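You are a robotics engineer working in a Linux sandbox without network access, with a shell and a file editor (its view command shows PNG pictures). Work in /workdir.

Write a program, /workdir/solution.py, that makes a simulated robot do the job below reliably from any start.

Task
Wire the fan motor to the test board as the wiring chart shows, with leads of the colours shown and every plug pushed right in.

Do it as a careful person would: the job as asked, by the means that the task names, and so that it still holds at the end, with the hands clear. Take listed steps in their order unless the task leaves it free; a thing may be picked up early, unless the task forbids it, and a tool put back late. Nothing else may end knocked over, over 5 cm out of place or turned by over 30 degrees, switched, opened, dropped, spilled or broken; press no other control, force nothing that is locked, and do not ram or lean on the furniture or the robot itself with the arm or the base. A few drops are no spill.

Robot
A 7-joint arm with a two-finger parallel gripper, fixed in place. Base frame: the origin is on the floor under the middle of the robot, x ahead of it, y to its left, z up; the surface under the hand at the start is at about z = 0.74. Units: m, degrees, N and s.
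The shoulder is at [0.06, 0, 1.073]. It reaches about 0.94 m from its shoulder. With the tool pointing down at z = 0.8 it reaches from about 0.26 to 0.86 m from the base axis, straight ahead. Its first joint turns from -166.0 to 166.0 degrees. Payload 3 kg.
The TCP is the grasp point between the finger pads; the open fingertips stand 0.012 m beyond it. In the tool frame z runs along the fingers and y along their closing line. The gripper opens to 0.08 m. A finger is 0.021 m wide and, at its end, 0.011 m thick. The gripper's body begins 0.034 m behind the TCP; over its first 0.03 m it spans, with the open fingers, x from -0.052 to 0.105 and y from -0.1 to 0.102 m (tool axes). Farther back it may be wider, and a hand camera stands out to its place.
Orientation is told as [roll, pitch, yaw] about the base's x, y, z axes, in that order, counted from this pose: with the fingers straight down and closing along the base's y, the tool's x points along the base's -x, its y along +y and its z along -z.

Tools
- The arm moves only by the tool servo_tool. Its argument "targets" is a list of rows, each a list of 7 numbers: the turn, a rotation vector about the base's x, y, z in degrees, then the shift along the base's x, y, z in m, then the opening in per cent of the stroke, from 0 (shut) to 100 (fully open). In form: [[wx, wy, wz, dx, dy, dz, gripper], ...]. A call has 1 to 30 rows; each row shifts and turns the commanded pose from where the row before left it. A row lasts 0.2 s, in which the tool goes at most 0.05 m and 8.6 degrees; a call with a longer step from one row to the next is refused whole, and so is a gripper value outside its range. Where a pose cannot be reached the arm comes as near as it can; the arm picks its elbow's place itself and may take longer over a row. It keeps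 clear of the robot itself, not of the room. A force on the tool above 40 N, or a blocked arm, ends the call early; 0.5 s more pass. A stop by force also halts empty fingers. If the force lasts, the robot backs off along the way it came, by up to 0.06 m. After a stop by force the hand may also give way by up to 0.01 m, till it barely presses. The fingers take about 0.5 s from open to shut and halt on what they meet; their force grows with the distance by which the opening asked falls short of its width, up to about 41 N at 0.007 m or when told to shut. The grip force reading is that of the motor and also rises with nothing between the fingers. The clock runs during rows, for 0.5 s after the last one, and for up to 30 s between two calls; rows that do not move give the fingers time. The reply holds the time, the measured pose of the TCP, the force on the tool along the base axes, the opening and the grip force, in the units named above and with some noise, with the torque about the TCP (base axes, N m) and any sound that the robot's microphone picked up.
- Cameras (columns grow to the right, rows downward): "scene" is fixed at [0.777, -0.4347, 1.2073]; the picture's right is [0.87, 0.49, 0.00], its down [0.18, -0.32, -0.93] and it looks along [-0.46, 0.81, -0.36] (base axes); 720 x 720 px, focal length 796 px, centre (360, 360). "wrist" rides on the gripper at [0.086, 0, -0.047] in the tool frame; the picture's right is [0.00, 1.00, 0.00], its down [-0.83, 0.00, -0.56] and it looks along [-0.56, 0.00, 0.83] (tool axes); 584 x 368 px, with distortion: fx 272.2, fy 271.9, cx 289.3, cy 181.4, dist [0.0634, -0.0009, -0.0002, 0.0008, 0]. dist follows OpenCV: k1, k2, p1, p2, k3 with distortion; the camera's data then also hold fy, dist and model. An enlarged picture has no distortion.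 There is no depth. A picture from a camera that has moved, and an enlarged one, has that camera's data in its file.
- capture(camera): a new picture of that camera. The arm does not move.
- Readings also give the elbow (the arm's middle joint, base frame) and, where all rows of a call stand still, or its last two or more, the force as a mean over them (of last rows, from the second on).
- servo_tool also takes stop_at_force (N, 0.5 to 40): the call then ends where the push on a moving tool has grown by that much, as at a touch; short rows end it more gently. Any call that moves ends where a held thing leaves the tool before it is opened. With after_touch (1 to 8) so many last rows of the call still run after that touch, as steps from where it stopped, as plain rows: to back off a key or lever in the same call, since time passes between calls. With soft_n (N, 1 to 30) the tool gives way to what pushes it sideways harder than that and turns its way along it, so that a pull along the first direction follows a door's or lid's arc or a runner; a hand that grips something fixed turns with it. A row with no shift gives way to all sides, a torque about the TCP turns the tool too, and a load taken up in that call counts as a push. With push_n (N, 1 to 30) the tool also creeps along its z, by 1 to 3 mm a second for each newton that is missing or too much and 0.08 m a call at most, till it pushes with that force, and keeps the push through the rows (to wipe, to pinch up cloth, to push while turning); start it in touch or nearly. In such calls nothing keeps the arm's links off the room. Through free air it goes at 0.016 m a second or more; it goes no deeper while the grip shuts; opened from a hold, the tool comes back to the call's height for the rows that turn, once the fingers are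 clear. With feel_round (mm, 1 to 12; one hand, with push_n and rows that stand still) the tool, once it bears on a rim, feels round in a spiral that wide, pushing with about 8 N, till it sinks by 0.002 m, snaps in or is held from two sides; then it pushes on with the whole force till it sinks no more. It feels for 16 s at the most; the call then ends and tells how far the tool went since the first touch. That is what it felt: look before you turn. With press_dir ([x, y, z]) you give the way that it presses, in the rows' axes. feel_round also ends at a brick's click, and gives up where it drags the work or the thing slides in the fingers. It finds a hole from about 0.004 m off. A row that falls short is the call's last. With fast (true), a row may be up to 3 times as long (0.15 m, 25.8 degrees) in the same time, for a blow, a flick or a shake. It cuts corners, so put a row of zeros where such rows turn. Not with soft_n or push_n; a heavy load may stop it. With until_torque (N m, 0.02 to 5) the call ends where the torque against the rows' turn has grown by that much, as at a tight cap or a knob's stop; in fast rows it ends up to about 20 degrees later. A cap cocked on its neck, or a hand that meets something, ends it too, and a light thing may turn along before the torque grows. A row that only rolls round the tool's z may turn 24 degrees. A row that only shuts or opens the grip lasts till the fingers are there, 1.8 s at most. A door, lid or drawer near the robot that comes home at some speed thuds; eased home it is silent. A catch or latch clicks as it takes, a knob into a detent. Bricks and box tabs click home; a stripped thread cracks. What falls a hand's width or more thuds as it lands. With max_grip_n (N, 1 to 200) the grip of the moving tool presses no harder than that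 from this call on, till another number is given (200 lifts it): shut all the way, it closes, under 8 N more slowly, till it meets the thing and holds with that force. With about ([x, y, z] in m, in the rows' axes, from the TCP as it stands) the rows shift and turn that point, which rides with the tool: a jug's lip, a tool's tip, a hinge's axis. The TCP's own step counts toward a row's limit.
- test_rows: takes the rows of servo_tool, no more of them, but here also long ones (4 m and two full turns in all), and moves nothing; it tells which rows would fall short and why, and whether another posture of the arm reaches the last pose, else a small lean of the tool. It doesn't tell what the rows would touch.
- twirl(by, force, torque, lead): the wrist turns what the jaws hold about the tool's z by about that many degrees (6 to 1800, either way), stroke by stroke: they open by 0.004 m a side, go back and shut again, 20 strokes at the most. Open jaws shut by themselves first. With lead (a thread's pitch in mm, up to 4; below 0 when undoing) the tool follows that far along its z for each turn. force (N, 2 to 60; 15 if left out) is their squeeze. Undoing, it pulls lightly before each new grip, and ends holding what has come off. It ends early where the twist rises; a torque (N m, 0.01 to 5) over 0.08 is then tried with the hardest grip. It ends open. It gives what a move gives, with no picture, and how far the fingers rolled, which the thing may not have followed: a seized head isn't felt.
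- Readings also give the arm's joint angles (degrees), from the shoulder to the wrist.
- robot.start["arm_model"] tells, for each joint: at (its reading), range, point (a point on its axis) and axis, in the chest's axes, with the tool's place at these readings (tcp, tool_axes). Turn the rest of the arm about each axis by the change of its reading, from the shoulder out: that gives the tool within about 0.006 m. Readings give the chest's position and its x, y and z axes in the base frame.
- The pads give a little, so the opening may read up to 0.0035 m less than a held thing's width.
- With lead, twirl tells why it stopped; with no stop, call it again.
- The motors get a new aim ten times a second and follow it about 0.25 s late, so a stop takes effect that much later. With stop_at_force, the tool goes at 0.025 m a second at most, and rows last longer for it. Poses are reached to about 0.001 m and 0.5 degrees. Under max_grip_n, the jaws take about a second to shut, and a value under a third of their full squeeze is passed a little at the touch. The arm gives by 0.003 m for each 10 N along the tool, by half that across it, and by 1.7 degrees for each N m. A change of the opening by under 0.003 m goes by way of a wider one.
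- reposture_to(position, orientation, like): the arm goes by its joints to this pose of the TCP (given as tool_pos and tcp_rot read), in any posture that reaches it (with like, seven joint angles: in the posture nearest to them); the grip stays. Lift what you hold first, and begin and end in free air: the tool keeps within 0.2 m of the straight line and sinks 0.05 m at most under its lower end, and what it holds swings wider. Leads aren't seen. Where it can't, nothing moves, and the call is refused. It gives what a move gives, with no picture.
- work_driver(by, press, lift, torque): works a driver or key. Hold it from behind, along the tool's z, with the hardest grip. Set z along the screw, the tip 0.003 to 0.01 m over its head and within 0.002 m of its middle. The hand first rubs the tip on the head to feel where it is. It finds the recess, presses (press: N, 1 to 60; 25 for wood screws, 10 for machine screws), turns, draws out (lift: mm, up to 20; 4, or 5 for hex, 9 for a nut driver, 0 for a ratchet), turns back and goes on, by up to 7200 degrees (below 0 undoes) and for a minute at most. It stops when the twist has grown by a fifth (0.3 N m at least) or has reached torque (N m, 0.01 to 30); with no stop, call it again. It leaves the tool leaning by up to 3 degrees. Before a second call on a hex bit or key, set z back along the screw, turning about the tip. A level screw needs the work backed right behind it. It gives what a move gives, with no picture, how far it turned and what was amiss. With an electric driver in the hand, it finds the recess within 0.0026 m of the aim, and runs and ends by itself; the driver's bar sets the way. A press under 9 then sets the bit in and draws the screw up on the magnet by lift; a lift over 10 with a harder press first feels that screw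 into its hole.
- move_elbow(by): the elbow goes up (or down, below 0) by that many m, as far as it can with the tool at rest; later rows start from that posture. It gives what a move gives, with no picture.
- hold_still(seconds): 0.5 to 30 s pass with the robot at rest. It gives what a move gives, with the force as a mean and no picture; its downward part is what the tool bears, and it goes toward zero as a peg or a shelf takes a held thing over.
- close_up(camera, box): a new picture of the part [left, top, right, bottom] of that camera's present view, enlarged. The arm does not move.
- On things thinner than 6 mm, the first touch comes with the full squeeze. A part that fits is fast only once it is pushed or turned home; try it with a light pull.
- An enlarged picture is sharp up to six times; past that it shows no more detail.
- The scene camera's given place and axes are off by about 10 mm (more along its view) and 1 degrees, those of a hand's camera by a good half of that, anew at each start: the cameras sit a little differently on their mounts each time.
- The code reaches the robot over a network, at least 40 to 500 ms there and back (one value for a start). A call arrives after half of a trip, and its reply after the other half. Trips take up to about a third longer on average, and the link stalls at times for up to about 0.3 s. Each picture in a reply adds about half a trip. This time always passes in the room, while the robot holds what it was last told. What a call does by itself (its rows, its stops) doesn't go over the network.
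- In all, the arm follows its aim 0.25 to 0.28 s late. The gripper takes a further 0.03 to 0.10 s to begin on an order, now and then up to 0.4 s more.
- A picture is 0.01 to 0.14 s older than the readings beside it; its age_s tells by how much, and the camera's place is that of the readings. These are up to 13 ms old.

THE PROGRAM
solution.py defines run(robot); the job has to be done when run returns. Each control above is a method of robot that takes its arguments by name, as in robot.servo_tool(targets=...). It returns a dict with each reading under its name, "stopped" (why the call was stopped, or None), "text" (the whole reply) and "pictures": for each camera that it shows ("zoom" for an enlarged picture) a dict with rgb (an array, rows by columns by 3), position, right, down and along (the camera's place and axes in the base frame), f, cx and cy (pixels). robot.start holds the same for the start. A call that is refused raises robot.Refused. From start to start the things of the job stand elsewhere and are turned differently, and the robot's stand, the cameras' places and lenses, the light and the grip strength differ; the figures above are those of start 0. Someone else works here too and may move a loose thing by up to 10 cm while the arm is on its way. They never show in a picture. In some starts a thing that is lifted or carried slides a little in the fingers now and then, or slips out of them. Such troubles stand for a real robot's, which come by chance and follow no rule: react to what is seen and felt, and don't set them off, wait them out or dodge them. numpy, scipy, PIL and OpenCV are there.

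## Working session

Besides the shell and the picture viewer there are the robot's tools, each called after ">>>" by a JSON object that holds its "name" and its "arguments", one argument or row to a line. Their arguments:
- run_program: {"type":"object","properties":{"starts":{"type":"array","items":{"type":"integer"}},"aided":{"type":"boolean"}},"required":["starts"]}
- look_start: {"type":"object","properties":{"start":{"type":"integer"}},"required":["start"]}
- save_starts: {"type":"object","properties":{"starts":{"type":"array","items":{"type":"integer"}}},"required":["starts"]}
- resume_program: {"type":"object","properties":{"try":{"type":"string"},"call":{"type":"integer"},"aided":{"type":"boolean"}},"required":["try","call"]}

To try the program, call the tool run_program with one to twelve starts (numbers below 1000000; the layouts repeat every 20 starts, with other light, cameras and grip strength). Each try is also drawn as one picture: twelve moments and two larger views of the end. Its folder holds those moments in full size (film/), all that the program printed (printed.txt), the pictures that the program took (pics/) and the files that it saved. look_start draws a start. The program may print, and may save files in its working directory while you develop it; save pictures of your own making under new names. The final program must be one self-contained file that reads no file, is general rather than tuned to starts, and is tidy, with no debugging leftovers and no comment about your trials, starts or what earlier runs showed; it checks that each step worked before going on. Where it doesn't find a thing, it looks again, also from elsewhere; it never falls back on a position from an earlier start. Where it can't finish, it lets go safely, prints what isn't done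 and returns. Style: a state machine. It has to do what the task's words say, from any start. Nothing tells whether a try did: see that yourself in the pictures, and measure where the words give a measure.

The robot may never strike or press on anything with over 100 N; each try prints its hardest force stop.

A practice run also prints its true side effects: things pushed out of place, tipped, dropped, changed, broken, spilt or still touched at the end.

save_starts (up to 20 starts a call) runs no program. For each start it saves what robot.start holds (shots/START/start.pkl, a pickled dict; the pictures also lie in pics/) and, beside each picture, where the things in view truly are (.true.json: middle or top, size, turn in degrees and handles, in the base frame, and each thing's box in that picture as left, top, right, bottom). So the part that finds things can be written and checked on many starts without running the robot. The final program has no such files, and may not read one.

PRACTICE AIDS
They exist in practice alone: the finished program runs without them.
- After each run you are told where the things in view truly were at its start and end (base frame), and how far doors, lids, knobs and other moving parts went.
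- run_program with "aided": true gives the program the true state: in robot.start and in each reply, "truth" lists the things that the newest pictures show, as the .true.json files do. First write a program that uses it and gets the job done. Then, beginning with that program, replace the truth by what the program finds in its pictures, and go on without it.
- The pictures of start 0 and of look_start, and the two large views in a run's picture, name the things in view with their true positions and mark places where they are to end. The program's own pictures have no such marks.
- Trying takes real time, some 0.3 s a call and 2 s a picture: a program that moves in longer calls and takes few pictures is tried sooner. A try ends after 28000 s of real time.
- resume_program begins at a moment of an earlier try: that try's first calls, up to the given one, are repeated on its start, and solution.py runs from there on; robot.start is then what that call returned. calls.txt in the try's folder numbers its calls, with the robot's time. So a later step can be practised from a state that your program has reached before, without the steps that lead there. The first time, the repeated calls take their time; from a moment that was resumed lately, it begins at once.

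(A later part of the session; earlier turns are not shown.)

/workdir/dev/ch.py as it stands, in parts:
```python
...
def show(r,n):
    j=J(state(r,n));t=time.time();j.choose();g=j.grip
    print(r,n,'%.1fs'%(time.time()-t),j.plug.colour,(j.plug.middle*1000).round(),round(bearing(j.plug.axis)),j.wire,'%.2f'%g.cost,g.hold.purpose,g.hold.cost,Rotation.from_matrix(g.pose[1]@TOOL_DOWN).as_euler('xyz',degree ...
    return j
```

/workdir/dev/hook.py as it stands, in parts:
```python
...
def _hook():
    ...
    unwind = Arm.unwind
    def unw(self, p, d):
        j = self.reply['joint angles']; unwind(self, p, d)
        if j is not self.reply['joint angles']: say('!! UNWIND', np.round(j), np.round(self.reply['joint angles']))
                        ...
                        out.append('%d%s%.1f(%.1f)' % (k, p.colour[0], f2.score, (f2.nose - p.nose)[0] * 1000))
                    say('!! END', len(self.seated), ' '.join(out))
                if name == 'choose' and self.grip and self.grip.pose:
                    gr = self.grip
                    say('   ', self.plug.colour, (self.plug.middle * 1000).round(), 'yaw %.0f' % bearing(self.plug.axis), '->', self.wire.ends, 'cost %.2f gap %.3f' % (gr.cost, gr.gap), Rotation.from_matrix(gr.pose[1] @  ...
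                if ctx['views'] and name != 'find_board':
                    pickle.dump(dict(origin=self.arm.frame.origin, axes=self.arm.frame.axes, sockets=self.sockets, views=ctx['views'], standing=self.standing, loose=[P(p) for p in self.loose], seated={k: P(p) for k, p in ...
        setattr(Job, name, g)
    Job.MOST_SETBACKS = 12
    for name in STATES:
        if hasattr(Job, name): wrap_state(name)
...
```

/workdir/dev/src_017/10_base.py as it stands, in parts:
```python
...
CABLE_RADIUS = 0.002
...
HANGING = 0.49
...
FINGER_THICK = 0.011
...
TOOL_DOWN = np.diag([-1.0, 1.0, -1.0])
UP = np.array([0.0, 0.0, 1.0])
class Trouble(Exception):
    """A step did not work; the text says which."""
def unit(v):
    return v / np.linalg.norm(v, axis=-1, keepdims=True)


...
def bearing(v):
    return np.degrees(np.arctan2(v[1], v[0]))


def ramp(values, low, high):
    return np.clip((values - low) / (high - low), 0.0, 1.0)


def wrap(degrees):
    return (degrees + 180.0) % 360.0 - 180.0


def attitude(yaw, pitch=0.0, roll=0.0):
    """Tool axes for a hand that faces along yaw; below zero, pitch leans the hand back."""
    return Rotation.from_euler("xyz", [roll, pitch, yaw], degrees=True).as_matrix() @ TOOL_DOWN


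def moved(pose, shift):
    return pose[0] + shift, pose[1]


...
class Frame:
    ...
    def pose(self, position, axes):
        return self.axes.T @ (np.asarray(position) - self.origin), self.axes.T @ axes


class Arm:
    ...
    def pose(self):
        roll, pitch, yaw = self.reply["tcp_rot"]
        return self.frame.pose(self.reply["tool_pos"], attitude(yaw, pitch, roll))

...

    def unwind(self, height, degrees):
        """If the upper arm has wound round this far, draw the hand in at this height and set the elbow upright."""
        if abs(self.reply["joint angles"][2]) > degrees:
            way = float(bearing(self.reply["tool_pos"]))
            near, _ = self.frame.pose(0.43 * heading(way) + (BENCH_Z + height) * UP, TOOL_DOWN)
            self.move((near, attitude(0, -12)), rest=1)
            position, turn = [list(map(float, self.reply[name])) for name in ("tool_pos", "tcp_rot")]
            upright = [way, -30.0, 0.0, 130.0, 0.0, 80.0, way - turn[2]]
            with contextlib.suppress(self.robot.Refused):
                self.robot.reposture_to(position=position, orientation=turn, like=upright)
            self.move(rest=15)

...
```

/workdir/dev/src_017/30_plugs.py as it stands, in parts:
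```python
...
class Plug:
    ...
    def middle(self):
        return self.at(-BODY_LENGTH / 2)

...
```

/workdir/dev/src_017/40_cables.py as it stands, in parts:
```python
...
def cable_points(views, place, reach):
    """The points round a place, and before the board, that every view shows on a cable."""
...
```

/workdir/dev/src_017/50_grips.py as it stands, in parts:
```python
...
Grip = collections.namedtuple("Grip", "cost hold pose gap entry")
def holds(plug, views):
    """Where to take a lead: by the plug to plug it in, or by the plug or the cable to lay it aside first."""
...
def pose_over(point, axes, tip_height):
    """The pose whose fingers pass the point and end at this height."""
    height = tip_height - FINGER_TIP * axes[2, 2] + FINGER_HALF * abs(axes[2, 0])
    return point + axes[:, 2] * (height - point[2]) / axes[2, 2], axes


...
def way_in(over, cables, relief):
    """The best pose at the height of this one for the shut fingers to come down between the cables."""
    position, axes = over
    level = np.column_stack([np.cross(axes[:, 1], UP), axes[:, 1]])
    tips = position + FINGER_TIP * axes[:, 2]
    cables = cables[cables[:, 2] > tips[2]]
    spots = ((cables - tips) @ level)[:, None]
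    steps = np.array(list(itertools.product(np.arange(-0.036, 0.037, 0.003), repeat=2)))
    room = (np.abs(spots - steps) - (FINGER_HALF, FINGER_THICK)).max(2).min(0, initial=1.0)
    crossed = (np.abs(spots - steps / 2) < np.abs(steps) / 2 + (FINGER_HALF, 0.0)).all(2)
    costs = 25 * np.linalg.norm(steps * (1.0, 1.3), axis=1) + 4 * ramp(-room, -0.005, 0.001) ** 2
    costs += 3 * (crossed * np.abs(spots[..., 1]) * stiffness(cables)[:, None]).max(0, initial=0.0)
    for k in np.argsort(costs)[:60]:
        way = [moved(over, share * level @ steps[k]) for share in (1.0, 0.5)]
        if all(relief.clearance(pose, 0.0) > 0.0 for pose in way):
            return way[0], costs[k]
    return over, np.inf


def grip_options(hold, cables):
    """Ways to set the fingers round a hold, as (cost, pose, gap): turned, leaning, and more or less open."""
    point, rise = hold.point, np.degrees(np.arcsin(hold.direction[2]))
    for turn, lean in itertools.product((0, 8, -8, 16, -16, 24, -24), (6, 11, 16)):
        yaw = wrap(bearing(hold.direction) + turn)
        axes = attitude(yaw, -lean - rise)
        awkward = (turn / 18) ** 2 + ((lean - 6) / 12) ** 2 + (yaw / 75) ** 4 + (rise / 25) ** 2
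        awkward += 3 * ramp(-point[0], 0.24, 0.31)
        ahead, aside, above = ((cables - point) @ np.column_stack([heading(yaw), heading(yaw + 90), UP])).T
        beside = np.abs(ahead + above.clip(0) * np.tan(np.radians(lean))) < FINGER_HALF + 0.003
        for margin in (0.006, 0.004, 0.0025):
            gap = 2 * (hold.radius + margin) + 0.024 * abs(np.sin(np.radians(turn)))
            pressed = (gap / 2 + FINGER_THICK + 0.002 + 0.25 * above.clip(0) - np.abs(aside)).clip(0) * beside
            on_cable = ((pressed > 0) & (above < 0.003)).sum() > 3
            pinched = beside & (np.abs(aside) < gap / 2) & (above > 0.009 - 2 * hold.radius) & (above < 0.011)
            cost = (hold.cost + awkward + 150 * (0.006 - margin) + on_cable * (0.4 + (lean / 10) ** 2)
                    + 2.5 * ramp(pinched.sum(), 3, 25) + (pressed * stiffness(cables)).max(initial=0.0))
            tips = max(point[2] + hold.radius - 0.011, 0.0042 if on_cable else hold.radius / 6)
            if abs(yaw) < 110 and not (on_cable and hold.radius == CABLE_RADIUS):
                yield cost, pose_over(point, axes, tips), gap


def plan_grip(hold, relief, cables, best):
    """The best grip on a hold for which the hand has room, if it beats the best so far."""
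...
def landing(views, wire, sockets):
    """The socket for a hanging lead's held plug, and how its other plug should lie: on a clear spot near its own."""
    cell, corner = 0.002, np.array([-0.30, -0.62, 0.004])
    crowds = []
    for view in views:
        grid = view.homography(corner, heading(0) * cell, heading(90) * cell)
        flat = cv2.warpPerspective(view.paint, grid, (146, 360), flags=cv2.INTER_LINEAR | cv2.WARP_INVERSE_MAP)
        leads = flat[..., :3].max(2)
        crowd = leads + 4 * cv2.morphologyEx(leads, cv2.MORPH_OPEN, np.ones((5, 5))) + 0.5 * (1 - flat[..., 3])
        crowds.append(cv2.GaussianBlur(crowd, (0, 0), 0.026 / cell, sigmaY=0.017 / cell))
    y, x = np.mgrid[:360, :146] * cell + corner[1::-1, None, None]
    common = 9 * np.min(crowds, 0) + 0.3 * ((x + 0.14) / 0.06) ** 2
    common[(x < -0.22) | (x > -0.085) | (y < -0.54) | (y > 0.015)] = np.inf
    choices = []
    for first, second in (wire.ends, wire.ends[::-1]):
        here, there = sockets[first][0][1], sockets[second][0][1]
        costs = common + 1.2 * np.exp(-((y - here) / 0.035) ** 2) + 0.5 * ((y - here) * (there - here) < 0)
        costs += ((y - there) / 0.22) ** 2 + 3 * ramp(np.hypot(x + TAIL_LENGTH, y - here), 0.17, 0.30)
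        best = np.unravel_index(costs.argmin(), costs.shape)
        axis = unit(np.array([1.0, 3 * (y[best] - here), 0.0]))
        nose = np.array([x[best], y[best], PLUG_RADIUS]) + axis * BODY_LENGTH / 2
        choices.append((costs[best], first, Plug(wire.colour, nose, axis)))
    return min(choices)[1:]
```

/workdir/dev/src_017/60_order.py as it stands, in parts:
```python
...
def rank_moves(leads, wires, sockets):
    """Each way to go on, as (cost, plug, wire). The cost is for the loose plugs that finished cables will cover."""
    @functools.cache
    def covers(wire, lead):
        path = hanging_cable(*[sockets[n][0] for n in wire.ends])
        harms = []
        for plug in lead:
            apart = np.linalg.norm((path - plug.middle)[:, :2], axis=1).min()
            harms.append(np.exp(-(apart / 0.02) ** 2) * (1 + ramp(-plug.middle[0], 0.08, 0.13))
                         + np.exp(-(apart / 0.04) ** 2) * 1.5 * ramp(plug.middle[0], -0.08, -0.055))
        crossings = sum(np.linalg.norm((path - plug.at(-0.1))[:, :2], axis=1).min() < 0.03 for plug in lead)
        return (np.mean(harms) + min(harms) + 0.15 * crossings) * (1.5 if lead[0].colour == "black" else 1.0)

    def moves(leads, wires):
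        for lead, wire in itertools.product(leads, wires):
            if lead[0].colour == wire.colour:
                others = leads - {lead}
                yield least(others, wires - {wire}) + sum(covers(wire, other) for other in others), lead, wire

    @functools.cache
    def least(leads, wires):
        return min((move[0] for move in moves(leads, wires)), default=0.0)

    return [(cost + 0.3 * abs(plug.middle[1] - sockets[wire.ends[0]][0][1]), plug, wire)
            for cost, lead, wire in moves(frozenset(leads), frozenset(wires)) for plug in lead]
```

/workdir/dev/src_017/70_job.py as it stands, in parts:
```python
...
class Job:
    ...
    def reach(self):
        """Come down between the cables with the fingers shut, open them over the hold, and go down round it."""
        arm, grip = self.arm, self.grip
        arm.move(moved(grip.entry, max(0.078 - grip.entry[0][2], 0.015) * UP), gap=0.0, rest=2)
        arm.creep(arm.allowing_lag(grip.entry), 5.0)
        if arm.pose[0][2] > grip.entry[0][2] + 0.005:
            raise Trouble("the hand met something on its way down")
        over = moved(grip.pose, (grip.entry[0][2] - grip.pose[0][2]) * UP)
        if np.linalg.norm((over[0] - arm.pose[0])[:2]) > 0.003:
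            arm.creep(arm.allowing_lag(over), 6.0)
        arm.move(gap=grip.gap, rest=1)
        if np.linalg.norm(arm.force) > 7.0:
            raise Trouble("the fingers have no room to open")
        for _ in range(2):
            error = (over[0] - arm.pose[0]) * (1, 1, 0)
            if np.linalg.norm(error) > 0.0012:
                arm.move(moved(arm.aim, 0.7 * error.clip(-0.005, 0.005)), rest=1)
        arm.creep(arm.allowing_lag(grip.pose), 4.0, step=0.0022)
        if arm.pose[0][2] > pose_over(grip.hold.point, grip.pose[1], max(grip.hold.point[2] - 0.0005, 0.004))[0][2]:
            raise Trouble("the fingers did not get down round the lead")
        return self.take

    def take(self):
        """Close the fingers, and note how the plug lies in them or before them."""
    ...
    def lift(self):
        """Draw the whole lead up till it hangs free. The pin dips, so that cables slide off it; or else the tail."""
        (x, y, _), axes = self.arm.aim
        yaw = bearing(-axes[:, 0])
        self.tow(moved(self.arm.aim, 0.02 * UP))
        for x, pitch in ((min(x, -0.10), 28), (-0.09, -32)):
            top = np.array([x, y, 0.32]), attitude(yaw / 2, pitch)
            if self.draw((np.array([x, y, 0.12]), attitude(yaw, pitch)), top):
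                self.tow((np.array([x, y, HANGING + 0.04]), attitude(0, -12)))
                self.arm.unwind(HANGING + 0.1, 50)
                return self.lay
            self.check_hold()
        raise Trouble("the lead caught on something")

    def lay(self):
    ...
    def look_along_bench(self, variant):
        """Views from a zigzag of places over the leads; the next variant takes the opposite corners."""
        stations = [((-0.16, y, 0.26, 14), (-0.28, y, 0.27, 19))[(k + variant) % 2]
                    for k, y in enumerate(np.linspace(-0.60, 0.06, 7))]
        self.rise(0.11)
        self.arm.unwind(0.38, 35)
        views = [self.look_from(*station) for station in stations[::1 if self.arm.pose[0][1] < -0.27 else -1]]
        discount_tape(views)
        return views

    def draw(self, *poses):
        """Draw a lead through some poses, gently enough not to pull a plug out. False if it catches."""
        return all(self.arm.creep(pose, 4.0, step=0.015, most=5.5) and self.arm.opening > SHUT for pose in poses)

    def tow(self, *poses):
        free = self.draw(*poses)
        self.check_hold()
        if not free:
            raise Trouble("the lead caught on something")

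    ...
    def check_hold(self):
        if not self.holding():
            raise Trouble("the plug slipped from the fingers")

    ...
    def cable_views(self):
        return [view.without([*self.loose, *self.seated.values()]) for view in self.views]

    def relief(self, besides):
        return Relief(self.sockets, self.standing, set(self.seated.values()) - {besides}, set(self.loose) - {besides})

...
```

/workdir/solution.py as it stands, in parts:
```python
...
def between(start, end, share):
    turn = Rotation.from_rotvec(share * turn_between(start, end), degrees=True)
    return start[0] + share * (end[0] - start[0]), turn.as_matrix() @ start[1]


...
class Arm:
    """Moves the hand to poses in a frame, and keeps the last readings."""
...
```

View /workdir/v/a.png

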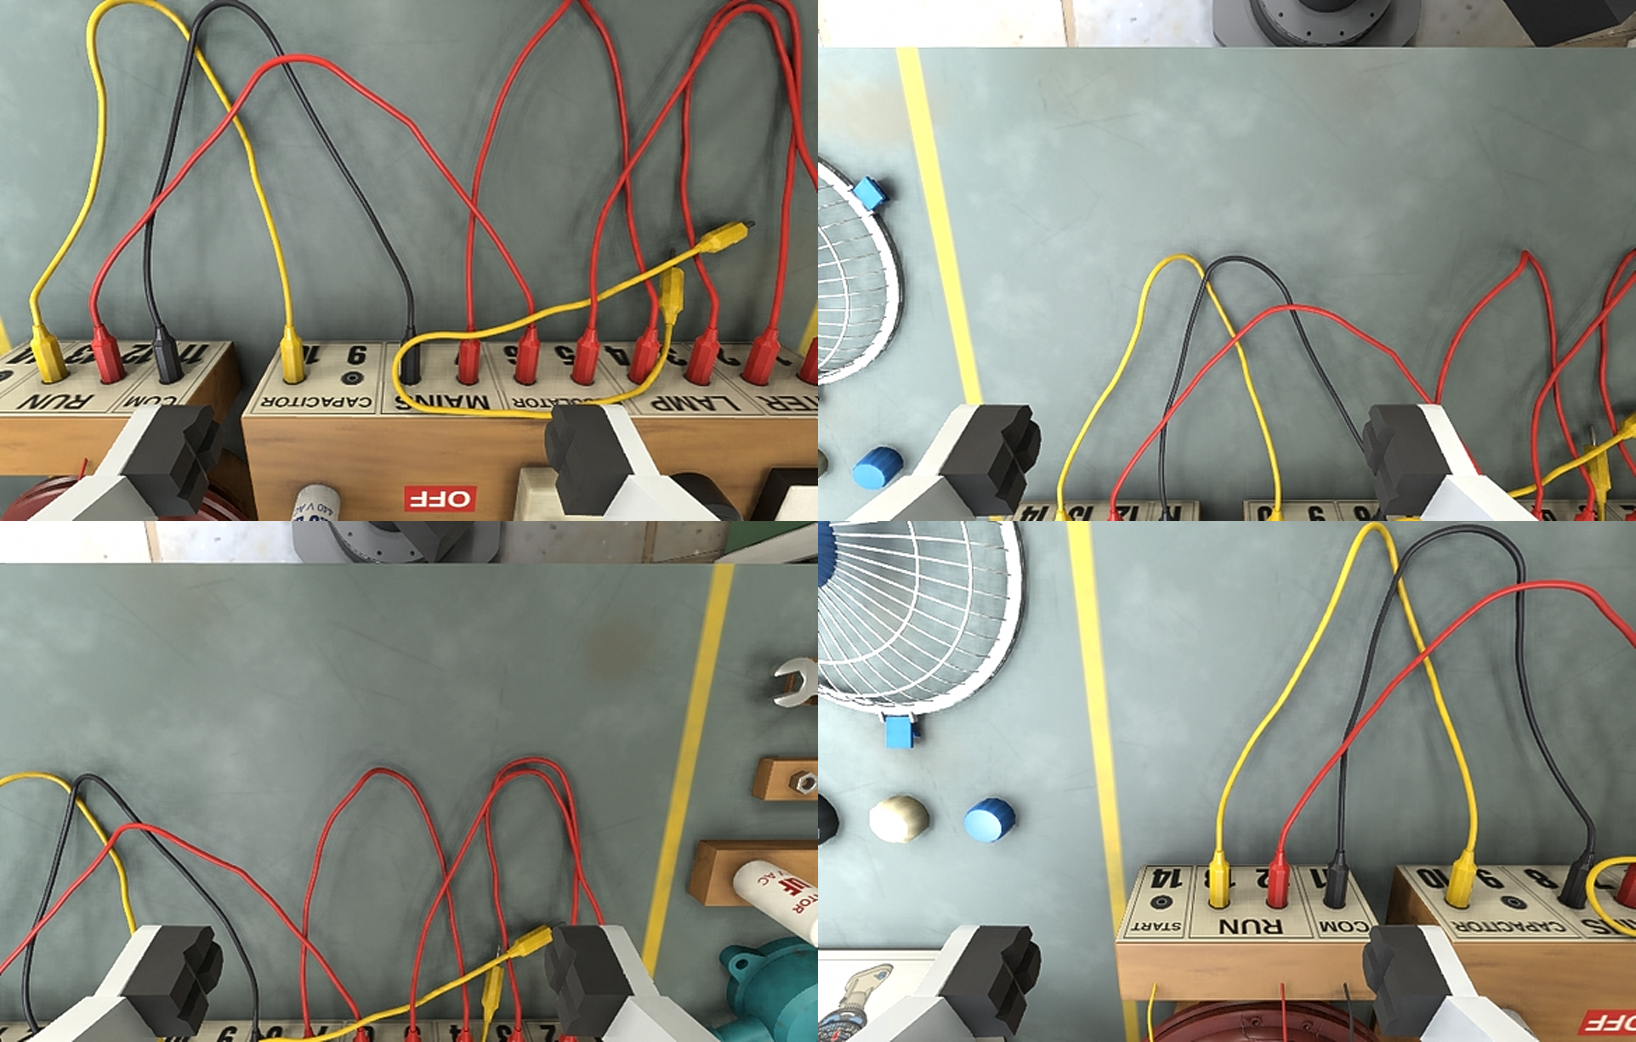

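```bash
cd /workdir; python3 - <<'E'
import re
def sub(f,a,b):
    s=open(f).read();assert s.count(a)==1,(f,a,s.count(a));open(f,'w').write(s.replace(a,b))
# A
sub('src/60_order.py','''    return [(cost + 0.3 * abs(plug.middle[1] - sockets[wire.ends[0]][0][1]), plug, wire)
            for cost, lead, wire in moves(frozenset(leads), frozenset(wires)) for plug in lead]
''','''    def urgency(lead):
        """A lead that lies across the others only gets harder to take."""
        return 3 * ramp(min(abs(bearing(plug.axis)) for plug in lead), 45, 90)

    return [(cost - urgency(lead) + 0.3 * abs(plug.middle[1] - sockets[wire.ends[0]][0][1]), plug, wire)
            for cost, lead, wire in moves(frozenset(leads), frozenset(wires)) for plug in lead]
''')
# B
sub('src/70_job.py','''        """Draw the whole lead up till it hangs free. The pin dips, so that cables slide off it; or else the tail."""
        (x, y, _), axes = self.arm.aim
        yaw = bearing(-axes[:, 0])
        self.tow(moved(self.arm.aim, 0.02 * UP))
        for x, pitch in ((min(x, -0.10), 28), (-0.09, -32)):
            top = np.array([x, y, 0.32]), attitude(yaw / 2, pitch)
            if self.draw((np.array([x, y, 0.12]), attitude(yaw, pitch)), top):
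                self.tow((np.array([x, y, HANGING + 0.04]), attitude(0, -12)))
                self.arm.unwind(HANGING + 0.1, 50)
                return self.lay
            self.check_hold()
        raise Trouble("the lead caught on something")
''','''        """Draw the whole lead up till it hangs free. The pin dips, so that cables slide off it; if need be the tail."""
        (x, y, _), axes = self.arm.aim
        x, yaw = min(x, -0.10), bearing(-axes[:, 0])

        def way(*stations):
            return [(np.array([x, y, z]), attitude(share * yaw, pitch)) for x, z, share, pitch in stations]

        self.tow(moved(self.arm.aim, 0.02 * UP))
        if not self.draw(*way((x, 0.12, 1.0, 28), (x, 0.32, 0.5, 28))):
            self.check_hold()
            self.tow(*way((-0.09, 0.12, 1.0, -26), (-0.09, 0.24, 0.5, -26), (-0.17, 0.27, 0.3, 48)))
        self.tow(*way((-0.17, HANGING + 0.04, 0.0, -12)))
        self.arm.unwind(HANGING + 0.1)
        return self.lay
''')
# D
sub('src/70_job.py','self.arm.unwind(0.38, 35)','self.arm.unwind(0.38)')
sub('src/10_base.py','''    def unwind(self, height, degrees):
        """If the upper arm has wound round this far, draw the hand in at this height and set the elbow upright."""
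        if abs(self.reply["joint angles"][2]) > degrees:''','''    def unwind(self, height):
        """If the upper arm has wound far round, draw the hand in at this height and set the elbow upright."""
        if abs(self.reply["joint angles"][2]) > 48:''')
sub('dev/hook.py','''    def unw(self, p, d):
        j = self.reply['joint angles']; unwind(self, p, d)''','''    def unw(self, p):
        j = self.reply['joint angles']; unwind(self, p)''')
# E
sub('src/50_grips.py','1.2 * np.exp(-((y - here) / 0.035) ** 2)','1.2 * np.exp(-((y - here) / 0.06) ** 2)')
# C
sub('src/50_grips.py','''    level = np.column_stack([np.cross(axes[:, 1], UP), axes[:, 1]])
''','''    side = unit(axes[:, 1] * (1, 1, 0))
    level = np.column_stack([np.cross(side, UP), side])
''')
sub('src/50_grips.py','''    """Ways to set the fingers round a hold, as (cost, pose, gap): turned, leaning, and more or less open."""
    point, rise = hold.point, np.degrees(np.arcsin(hold.direction[2]))
    for turn, lean in itertools.product((0, 8, -8, 16, -16, 24, -24), (6, 11, 16)):
        yaw = wrap(bearing(hold.direction) + turn)
        axes = attitude(yaw, -lean - rise)
        awkward = (turn / 18) ** 2 + ((lean - 6) / 12) ** 2 + (yaw / 75) ** 4 + (rise / 25) ** 2
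        awkward += 3 * ramp(-point[0], 0.24, 0.31)
''','''    """Ways to set the fingers round a hold, as (cost, pose, gap): turned, leaning, and more or less open."""
    point, rise, raised = hold.point, np.degrees(np.arcsin(hold.direction[2])), hold.point[2] > 0.009
    turns = (0, 8, -8, 16, -16, 24, -24) + (36, -36) * (hold.radius == CABLE_RADIUS)
    rolls = (0, 18, 30) if raised and hold.purpose == "lay aside" else (0,)
    for turn, lean, roll in itertools.product(turns, (6, 11, 16), rolls):
        yaw = wrap(bearing(hold.direction) + turn)
        axes = attitude(yaw, -lean - rise, -np.copysign(roll, yaw))
        awkward = (turn / 18) ** 2 + ((lean - 6) / 12) ** 2 + (yaw / 75) ** 4 + (rise / 25) ** 2 + roll / 9
        awkward += 3 * ramp(-point[0], 0.24, 0.31)
''')
sub('src/50_grips.py','''            gap = 2 * (hold.radius + margin) + 0.024 * abs(np.sin(np.radians(turn)))
''','''            gap = 2 * (hold.radius + margin) + 0.024 * abs(np.sin(np.radians(turn))) + 0.004 * (abs(turn) > 30)
''')
sub('src/50_grips.py','''            tips = max(point[2] + hold.radius - 0.011, 0.0042 if on_cable else hold.radius / 6)
            if abs(yaw) < 110 and not (on_cable and hold.radius == CABLE_RADIUS):
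                yield cost, pose_over(point, axes, tips), gap
''','''            tips = max(point[2] + hold.radius - 0.011, 0.0042 if on_cable else hold.radius / 6)
            tips = max(tips, (gap / 2 + FINGER_THICK + 0.002) * abs(axes[2, 1]))
            thin = on_cable and hold.radius == CABLE_RADIUS
            if abs(yaw) < 110 and tips < point[2] - 0.0008 and (raised or not thin):
                yield cost + 2 * thin, pose_over(point, axes, tips), gap
''')
sub('src/70_job.py','''        over = moved(grip.pose, (grip.entry[0][2] - grip.pose[0][2]) * UP)
''','''        over = moved(grip.pose, grip.pose[1][:, 2] * (grip.entry[0][2] - grip.pose[0][2]) / grip.pose[1][2, 2])
''')
E
dev/r <<'E'
from ch import *
for n in (128,130,132):
    j=show('017_start133',n)
    rel,views=j.relief(j.plug),j.cable_views()
    for h in holds(j.plug,views):
        g=plan_grip(h,rel,cable_points(views,h.point,0.056),Grip(np.inf,*[None]*4))
        if g.pose: print('  ',h.purpose,h.cost,(h.point*1000).round(),'%.2f'%g.cost,Rotation.from_matrix(g.pose[1]@TOOL_DOWN).as_euler('xyz',degrees=True).round(),round(g.gap,3),((g.entry[0]-g.pose[0])*1000).round())
        else: print('  ',h.purpose,h.cost,(h.point*1000).round())
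    break
E
```

```text
017_start133 128 4.0s yellow [-87. -56.  13.] 104 Wire(colour='yellow', ends=(9, 14)) 8.56 lay aside 2.5 [ 18. -28. -52.] [-93.1 -54.1  23.2] 0.034 [-8. -2. 14.]
   plug in 0.0 [-86. -58.  14.]
   plug in 0.7 [-85. -63.  16.]
   lay aside 2.5 [-87. -56.  13.] 8.56 [ 18. -28. -52.] 0.034 [-8. -2. 14.]
   lay aside 2.7 [-89. -46.   9.]
   lay aside 3.18 [-77. -93.  25.] 11.05 [ 18.  -6. -64.] 0.016 [-16.  20.  14.]
   lay aside 3.3 [ -69. -107.   27.] 12.48 [ 18.  -6. -54.] 0.019 [-25.  25.  14.]
   lay aside 3.42 [ -62. -121.   32.] 10.76 [ 18.  -6. -69.] 0.012 [-17.  30.  14.]
   lay aside 3.54 [ -58. -135.   38.] 10.08 [ 18.  -6. -67.] 0.019 [-5. -0. 14.]
   lay aside 3.66 [ -54. -150.   44.] 16.98 [ 18. -11. -42.] 0.034 [ 0.  5. 14.]
   lay aside 3.7800000000000002 [ -53. -165.   47.] 11.75 [ 18.  -6. -87.] 0.012 [-3. 16. 14.]
   lay aside 3.9 [ -51. -181.   50.] 12.62 [ 18.  -6. -53.] 0.022 [-4.  7. 14.]
   lay aside 4.02 [ -46. -196.   53.] 15.35 [ 30. -11. -65.] 0.019 [-10.  19.  14.]
   lay aside 4.14 [ -42. -211.   56.] 17.44 [ 30.  -6. -79.] 0.016 [-16.  32.  14.]
   lay aside 4.26 [ -40. -227.   55.] 20.24 [ 30.  -6. -66.] 0.023 [-21. -36.  14.]
   lay aside 4.38 [ -38. -243.   53.] 20.82 [ 30.  -6. -98.] 0.023 [-10. -33.  14.]
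```

```bash
cd /workdir; python3 - <<'E'
def sub(f,a,b):
    s=open(f).read();assert s.count(a)==1,(f,a,s.count(a));open(f,'w').write(s.replace(a,b))
sub('src/50_grips.py','tips < point[2] - 0.0008 and','tips < max(point[2], hold.radius) - 0.0008 and')
E
for f in runs/*/log.txt; do awk -v f=$f '/^== /{s=$2" "$3} /^   t/{prev2=prev; prev=$0} /slipped/{print f, s, substr(prev,1,60), substr(prev,length(prev)-70)}' $f; done | sed 's/  */ /g; s/runs.//; s/.log.txt//' | cut -c1-200; grep -h "Setback" runs/01[3457]*/log.txt | sort | uniq -c
```

```text
014_start140 114 lift t1023 p [-100.5 -35.8 119. ] aim-p [ 0.5 -1. 1. ] [ - 0.5 -1. 1. ] [ -0.3 28. -10.3] F [ 0.1 -0.2 -0.4] op 0.0002 25.6 
017_start135 82 carry t802 p [-107.3 -217.3 214.2] aim-p [-0.2 0.7 1.9] [ -0 p [-0.2 0.7 1.9] [ -0.1 -5.8 -93.1] F [0.4 0.2 0.5] op 0.0002 31.8 
     16 !! Setback: no plug that is still wanted was seen within reach.
      3 !! Setback: the fingers did not close on what they should.
      1 !! Setback: the fingers did not get down between the cables.
      5 !! Setback: the fingers did not get down round the lead.
      1 !! Setback: the hand met something on its way down.
      3 !! Setback: the lead caught on something.
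      1 !! Setback: the plug did not get to socket 1.
      1 !! Setback: the plug is no longer where it was.
      2 !! Setback: the plug slipped from the fingers.
```

```bash
cd /workdir; cat > dev/chaos.py <<'E'


def _chaos():
    st = {'rng': None, 'left': None, 'plan': None, 'count': 0}
    move = Arm.move
    def drop(self, *poses, **k):
        if st['left'] is not None and poses and self.opening > 0.009:
            d = np.linalg.norm(poses[-1][0] - self.aim[0])
            if d > st['left']:
                n = len(poses); share = st['left'] / d; st['left'] = None
                part = poses[:int(n * share)] if n > 1 and int(n * share) else [between(self.aim, poses[0], share)]
                move(self, *part, **k)
                print('FORCED DROP at', (self.pose[0] * 1000).round())
                move(self, gap=0.03, rest=1); move(self, gap=0.0, rest=2)
                return False
            st['left'] -= d
        return move(self, *poses, **k)
    Arm.move = drop
    def wrap(name, span):
        f = getattr(Job, name)
        def g(self):
            if st['rng'] is None:
                st['rng'] = np.random.default_rng(int(abs(self.arm.frame.origin[0]) * 1e7) % 100000)
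                st['plan'] = set(st['rng'].choice(np.arange(3, 21), 3, replace=False).tolist())
            st['count'] += 1
            st['left'] = st['rng'].uniform(0.02, span) if st['count'] in st['plan'] else None
            try: return f(self)
            finally: st['left'] = None
        setattr(Job, name, g)
    wrap('lift', 0.5); wrap('lay', 0.8); wrap('carry', 0.2)
_chaos()
E
sed -i 's/Job.MOST_SETBACKS = 12/Job.MOST_SETBACKS = 18/' dev/hook.py
cat src/*.py dev/hook.py dev/chaos.py > solution.py; python3 -c "import solution"; awk 'length>120{print FILENAME": "FNR}' src/*.py
```

```text
(no output)
```

>>> {"name": "run_program", "arguments": {
  "starts": [153,155,157,141,142,143]
}}

```text
start 153: the program ran to its end; ended at 2018 s after 1021 calls; force stops 0; side effects: none; picture: runs/018_start153/film.png
truly, at the start (base frame, m): red test lead middle [0.184, 0.447, 0.742]; red plug middle [0.275, 0.542, 0.746], turned -52.0 degrees; red plug middle [0.3, 0.511, 0.746], turned -52.0 degrees; yellow test lead middle [0.303, 0.292, 0.744]; yellow plug middle [0.304, 0.42, 0.746], turned -17.0 degrees; yellow plug middle [0.346, 0.422, 0.746], turned -9.0 degrees; red test lead middle [0.324, 0.288, 0.743]; red plug middle [0.402, 0.387, 0.746], turned -51.0 degrees; red plug middle [0.434, 0.37, 0.746], turned -44.0 degrees; black test lead middle [0.361, 0.214, 0.742]; black plug middle [0.432, 0.326, 0.746], turned -41.0 degrees; black plug middle [0.463, 0.3, 0.746], turned -41.0 degrees; red test lead middle [0.324, 0.15, 0.743]; red plug middle [0.392, 0.264, 0.746], turned -38.0 degrees; red plug middle [0.423, 0.239, 0.746], turned -39.0 degrees; yellow test lead middle [0.446, 0.175, 0.742]
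truly, at the end (base frame, m): red test lead middle [0.271, 0.423, 0.756]; red plug middle [0.341, 0.529, 0.785], turned -45.0 degrees; red plug middle [0.367, 0.503, 0.785], turned -45.0 degrees; yellow test lead middle [0.546, 0.276, 0.789]; yellow plug middle [0.524, 0.346, 0.785], turned -56.0 degrees; yellow plug middle [0.685, 0.186, 0.785], turned 135.0 degrees; red test lead middle [0.364, 0.334, 0.77]; red plug middle [0.393, 0.477, 0.785], turned -45.0 degrees; red plug middle [0.472, 0.398, 0.785], turned -45.0 degrees; black test lead middle [0.47, 0.246, 0.778]; black plug middle [0.498, 0.372, 0.785], turned 135.0 degrees; black plug middle [0.606, 0.264, 0.785], turned 44.0 degrees; red test lead middle [0.462, 0.265, 0.774]; red plug middle [0.633, 0.238, 0.785], turned -45.0 degrees; red plug middle [0.446, 0.425, 0.785], turned 135.0 degrees; yellow test lead middle [0.516, 0.188, 0.761]

start 155: the program ran to its end; ended at 1793 s after 1002 calls; force stops 2, the hardest at 40 N; side effects: none; picture: runs/018_start155/film.png
truly, at the start (base frame, m): red test lead middle [0.347, 0.133, 0.742]; red plug middle [0.47, 0.182, 0.746], turned -77.0 degrees; red plug middle [0.479, 0.143, 0.746], turned -77.0 degrees; yellow test lead middle [0.324, 0.058, 0.742]; yellow plug middle [0.455, 0.076, 0.746], turned -91.0 degrees; yellow plug middle [0.455, 0.036, 0.746], turned -91.0 degrees; red test lead middle [0.395, 0.006, 0.742]; red plug middle [0.527, 0.017, 0.746], turned -94.0 degrees; red plug middle [0.524, -0.023, 0.746], turned -94.0 degrees; black test lead middle [0.335, -0.083, 0.742]; black plug middle [0.468, -0.075, 0.746], turned -95.0 degrees; black plug middle [0.464, -0.115, 0.746], turned -95.0 degrees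; red test lead middle [0.313, -0.15, 0.742]; red plug middle [0.445, -0.163, 0.746], turned -104.0 degrees; red plug middle [0.435, -0.202, 0.746], turned -104.0 degrees; yellow test lead middle [0.396, -0.251, 0.742]
truly, at the end (base frame, m): red test lead middle [0.478, 0.14, 0.771]; red plug middle [0.565, 0.022, 0.785], turned 90.0 degrees; red plug middle [0.565, 0.17, 0.785], turned 89.0 degrees; yellow test lead middle [0.456, -0.244, 0.771]; yellow plug middle [0.565, -0.353, 0.785], turned 90.0 degrees; yellow plug middle [0.565, -0.126, 0.785], turned -90.0 degrees; red test lead middle [0.448, -0.027, 0.766]; red plug middle [0.565, 0.059, 0.785], turned -91.0 degrees; red plug middle [0.565, -0.052, 0.785], turned 90.0 degrees; black test lead middle [0.47, -0.113, 0.767]; black plug middle [0.565, -0.242, 0.785], turned -90.0 degrees; black plug middle [0.565, -0.089, 0.785], turned 89.0 degrees; red test lead middle [0.438, 0.112, 0.759]; red plug middle [0.565, 0.133, 0.785], turned -91.0 degrees; red plug middle [0.565, 0.096, 0.785], turned -90.0 degrees; yellow test lead middle [0.455, -0.218, 0.761]

start 157: the program ran to its end; ended at 1658 s after 874 calls; force stops 0; side effects: none; picture: runs/018_start157/film.png
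truly, at the start (base frame, m): red test lead middle [0.339, 0.141, 0.743]; red plug middle [0.47, 0.163, 0.746], turned -89.0 degrees; red plug middle [0.47, 0.123, 0.746], turned -89.0 degrees; yellow test lead middle [0.417, 0.112, 0.752]; yellow plug middle [0.541, 0.135, 0.746], turned -79.0 degrees; yellow plug middle [0.548, 0.096, 0.746], turned -79.0 degrees; red test lead middle [0.418, 0.046, 0.742]; red plug middle [0.55, 0.058, 0.746], turned -93.0 degrees; red plug middle [0.547, 0.018, 0.746], turned -93.0 degrees; black test lead middle [0.429, -0.016, 0.742]; black plug middle [0.562, -0.014, 0.746], turned -98.0 degrees; black plug middle [0.556, -0.054, 0.746], turned -98.0 degrees; red test lead middle [0.441, -0.107, 0.742]; red plug middle [0.573, -0.102, 0.746], turned -97.0 degrees; red plug middle [0.569, -0.142, 0.746], turned -97.0 degrees; yellow test lead middle [0.387, -0.189, 0.742]
truly, at the end (base frame, m): red test lead middle [0.495, 0.156, 0.757]; red plug middle [0.615, 0.146, 0.785], turned -90.0 degrees; red plug middle [0.615, 0.183, 0.785], turned -20.0 degrees; yellow test lead middle [0.503, -0.179, 0.762]; yellow plug middle [0.615, -0.076, 0.785], turned -91.0 degrees; yellow plug middle [0.615, -0.303, 0.785], turned -90.0 degrees; red test lead middle [0.582, -0.077, 0.79]; red plug middle [0.615, -0.229, 0.785], turned -90.0 degrees; red plug middle [0.615, 0.035, 0.785], turned -91.0 degrees; black test lead middle [0.535, -0.101, 0.766]; black plug middle [0.615, -0.039, 0.785], turned 91.0 degrees; black plug middle [0.615, -0.192, 0.785], turned 90.0 degrees; red test lead middle [0.501, 0.139, 0.767]; red plug middle [0.615, 0.22, 0.785], turned -94.0 degrees; red plug middle [0.615, 0.072, 0.785], turned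 90.0 degrees; yellow test lead middle [0.496, -0.182, 0.758]

start 141: the program ran to its end; ended at 1712 s after 996 calls; force stops 0; side effects: none; picture: runs/018_start141/film.png
truly, at the start (base frame, m): red test lead middle [0.152, 0.527, 0.742]; red plug middle [0.271, 0.586, 0.746], turned -73.0 degrees; red plug middle [0.282, 0.547, 0.746], turned -73.0 degrees; yellow test lead middle [0.274, 0.484, 0.742]; yellow plug middle [0.343, 0.597, 0.746], turned -40.0 degrees; yellow plug middle [0.374, 0.571, 0.746], turned -40.0 degrees; red test lead middle [0.342, 0.392, 0.742]; red plug middle [0.421, 0.502, 0.746], turned -44.0 degrees; red plug middle [0.446, 0.469, 0.746], turned -52.0 degrees; black test lead middle [0.376, 0.337, 0.742]; black plug middle [0.468, 0.434, 0.746], turned -54.0 degrees; black plug middle [0.491, 0.401, 0.746], turned -57.0 degrees; red test lead middle [0.434, 0.27, 0.742]; red plug middle [0.521, 0.37, 0.746], turned -50.0 degrees; red plug middle [0.547, 0.34, 0.746], turned -50.0 degrees; yellow test lead middle [0.453, 0.201, 0.742]
truly, at the end (base frame, m): red test lead middle [0.319, 0.52, 0.758]; red plug middle [0.351, 0.661, 0.785], turned -45.0 degrees; red plug middle [0.455, 0.557, 0.785], turned -45.0 degrees; yellow test lead middle [0.559, 0.289, 0.759]; yellow plug middle [0.56, 0.452, 0.785], turned -45.0 degrees; yellow plug middle [0.72, 0.291, 0.785], turned -45.0 degrees; red test lead middle [0.507, 0.361, 0.776]; red plug middle [0.668, 0.344, 0.785], turned 135.0 degrees; red plug middle [0.481, 0.531, 0.785], turned -45.0 degrees; black test lead middle [0.5, 0.344, 0.758]; black plug middle [0.642, 0.37, 0.785], turned -45.0 degrees; black plug middle [0.534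, 0.478, 0.785], turned 135.0 degrees; red test lead middle [0.314, 0.528, 0.764]; red plug middle [0.403, 0.609, 0.785], turned 135.0 degrees; red plug middle [0.377, 0.635, 0.785], turned -45.0 degrees; yellow test lead middle [0.55, 0.287, 0.76]

start 142: the program ran to its end; ended at 1758 s after 851 calls; force stops 0; side effects: none; picture: runs/018_start142/film.png
truly, at the start (base frame, m): red test lead middle [0.109, 0.603, 0.742]; red plug middle [0.195, 0.706, 0.746], turned -55.0 degrees; red plug middle [0.218, 0.673, 0.746], turned -55.0 degrees; yellow test lead middle [0.169, 0.517, 0.742]; yellow plug middle [0.232, 0.633, 0.746], turned -37.0 degrees; yellow plug middle [0.264, 0.609, 0.746], turned -37.0 degrees; red test lead middle [0.247, 0.456, 0.742]; red plug middle [0.329, 0.561, 0.746], turned -47.0 degrees; red plug middle [0.356, 0.531, 0.746], turned -47.0 degrees; black test lead middle [0.322, 0.364, 0.742]; black plug middle [0.372, 0.486, 0.746], turned -31.0 degrees; black plug middle [0.407, 0.466, 0.746], turned -35.0 degrees; red test lead middle [0.316, 0.308, 0.743]; red plug middle [0.406, 0.41, 0.746], turned -43.0 degrees; red plug middle [0.424, 0.379, 0.746], turned -46.0 degrees; yellow test lead middle [0.344, 0.198, 0.742]
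truly, at the end (base frame, m): red test lead middle [0.199, 0.573, 0.755]; red plug middle [0.27, 0.671, 0.785], turned -45.0 degrees; red plug middle [0.296, 0.644, 0.785], turned -44.0 degrees; yellow test lead middle [0.456, 0.339, 0.757]; yellow plug middle [0.614, 0.327, 0.785], turned -45.0 degrees; yellow plug middle [0.453, 0.487, 0.785], turned 134.0 degrees; red test lead middle [0.284, 0.487, 0.754]; red plug middle [0.322, 0.618, 0.785], turned -45.0 degrees; red plug middle [0.401, 0.54, 0.785], turned -45.0 degrees; black test lead middle [0.395, 0.374, 0.756]; black plug middle [0.427, 0.514, 0.785], turned -45.0 degrees; black plug middle [0.535, 0.405, 0.785], turned -45.0 degrees; red test lead middle [0.395, 0.398, 0.762]; red plug middle [0.562, 0.379, 0.785], turned 136.0 degrees; red plug middle [0.375, 0.566, 0.785], turned -45.0 degrees; yellow test lead middle [0.455, 0.316, 0.755]

start 143: the program ran to its end; ended at 1647 s after 928 calls; force stops 0; side effects: none; picture: runs/018_start143/film.png
truly, at the start (base frame, m): red test lead middle [0.226, 0.396, 0.742]; red plug middle [0.287, 0.513, 0.746], turned -36.0 degrees; red plug middle [0.319, 0.49, 0.746], turned -36.0 degrees; yellow test lead middle [0.232, 0.316, 0.742]; yellow plug middle [0.313, 0.422, 0.746], turned -45.0 degrees; yellow plug middle [0.34, 0.393, 0.746], turned -46.0 degrees; red test lead middle [0.316, 0.3, 0.742]; red plug middle [0.4, 0.403, 0.746], turned -48.0 degrees; red plug middle [0.427, 0.373, 0.746], turned -48.0 degrees; black test lead middle [0.364, 0.249, 0.742]; black plug middle [0.452, 0.348, 0.746], turned -50.0 degrees; black plug middle [0.478, 0.317, 0.746], turned -50.0 degrees; red test lead middle [0.412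, 0.211, 0.742]; red plug middle [0.515, 0.294, 0.746], turned -60.0 degrees; red plug middle [0.535, 0.26, 0.746], turned -60.0 degrees; yellow test lead middle [0.461, 0.044, 0.744]
truly, at the end (base frame, m): red test lead middle [0.253, 0.455, 0.755]; red plug middle [0.367, 0.503, 0.785], turned -45.0 degrees; red plug middle [0.341, 0.529, 0.785], turned -45.0 degrees; yellow test lead middle [0.523, 0.19, 0.764]; yellow plug middle [0.685, 0.185, 0.785], turned -45.0 degrees; yellow plug middle [0.524, 0.346, 0.785], turned 135.0 degrees; red test lead middle [0.334, 0.371, 0.757]; red plug middle [0.394, 0.477, 0.785], turned 135.0 degrees; red plug middle [0.472, 0.398, 0.785], turned -45.0 degrees; black test lead middle [0.462, 0.24, 0.758]; black plug middle [0.606, 0.264, 0.785], turned -45.0 degrees; black plug middle [0.498, 0.372, 0.785], turned 135.0 degrees; red test lead middle [0.293, 0.409, 0.766]; red plug middle [0.42, 0.451, 0.785], turned 135.0 degrees; red plug middle [0.315, 0.555, 0.785], turned 155.0 degrees; yellow test lead middle [0.512, 0.187, 0.761]
```

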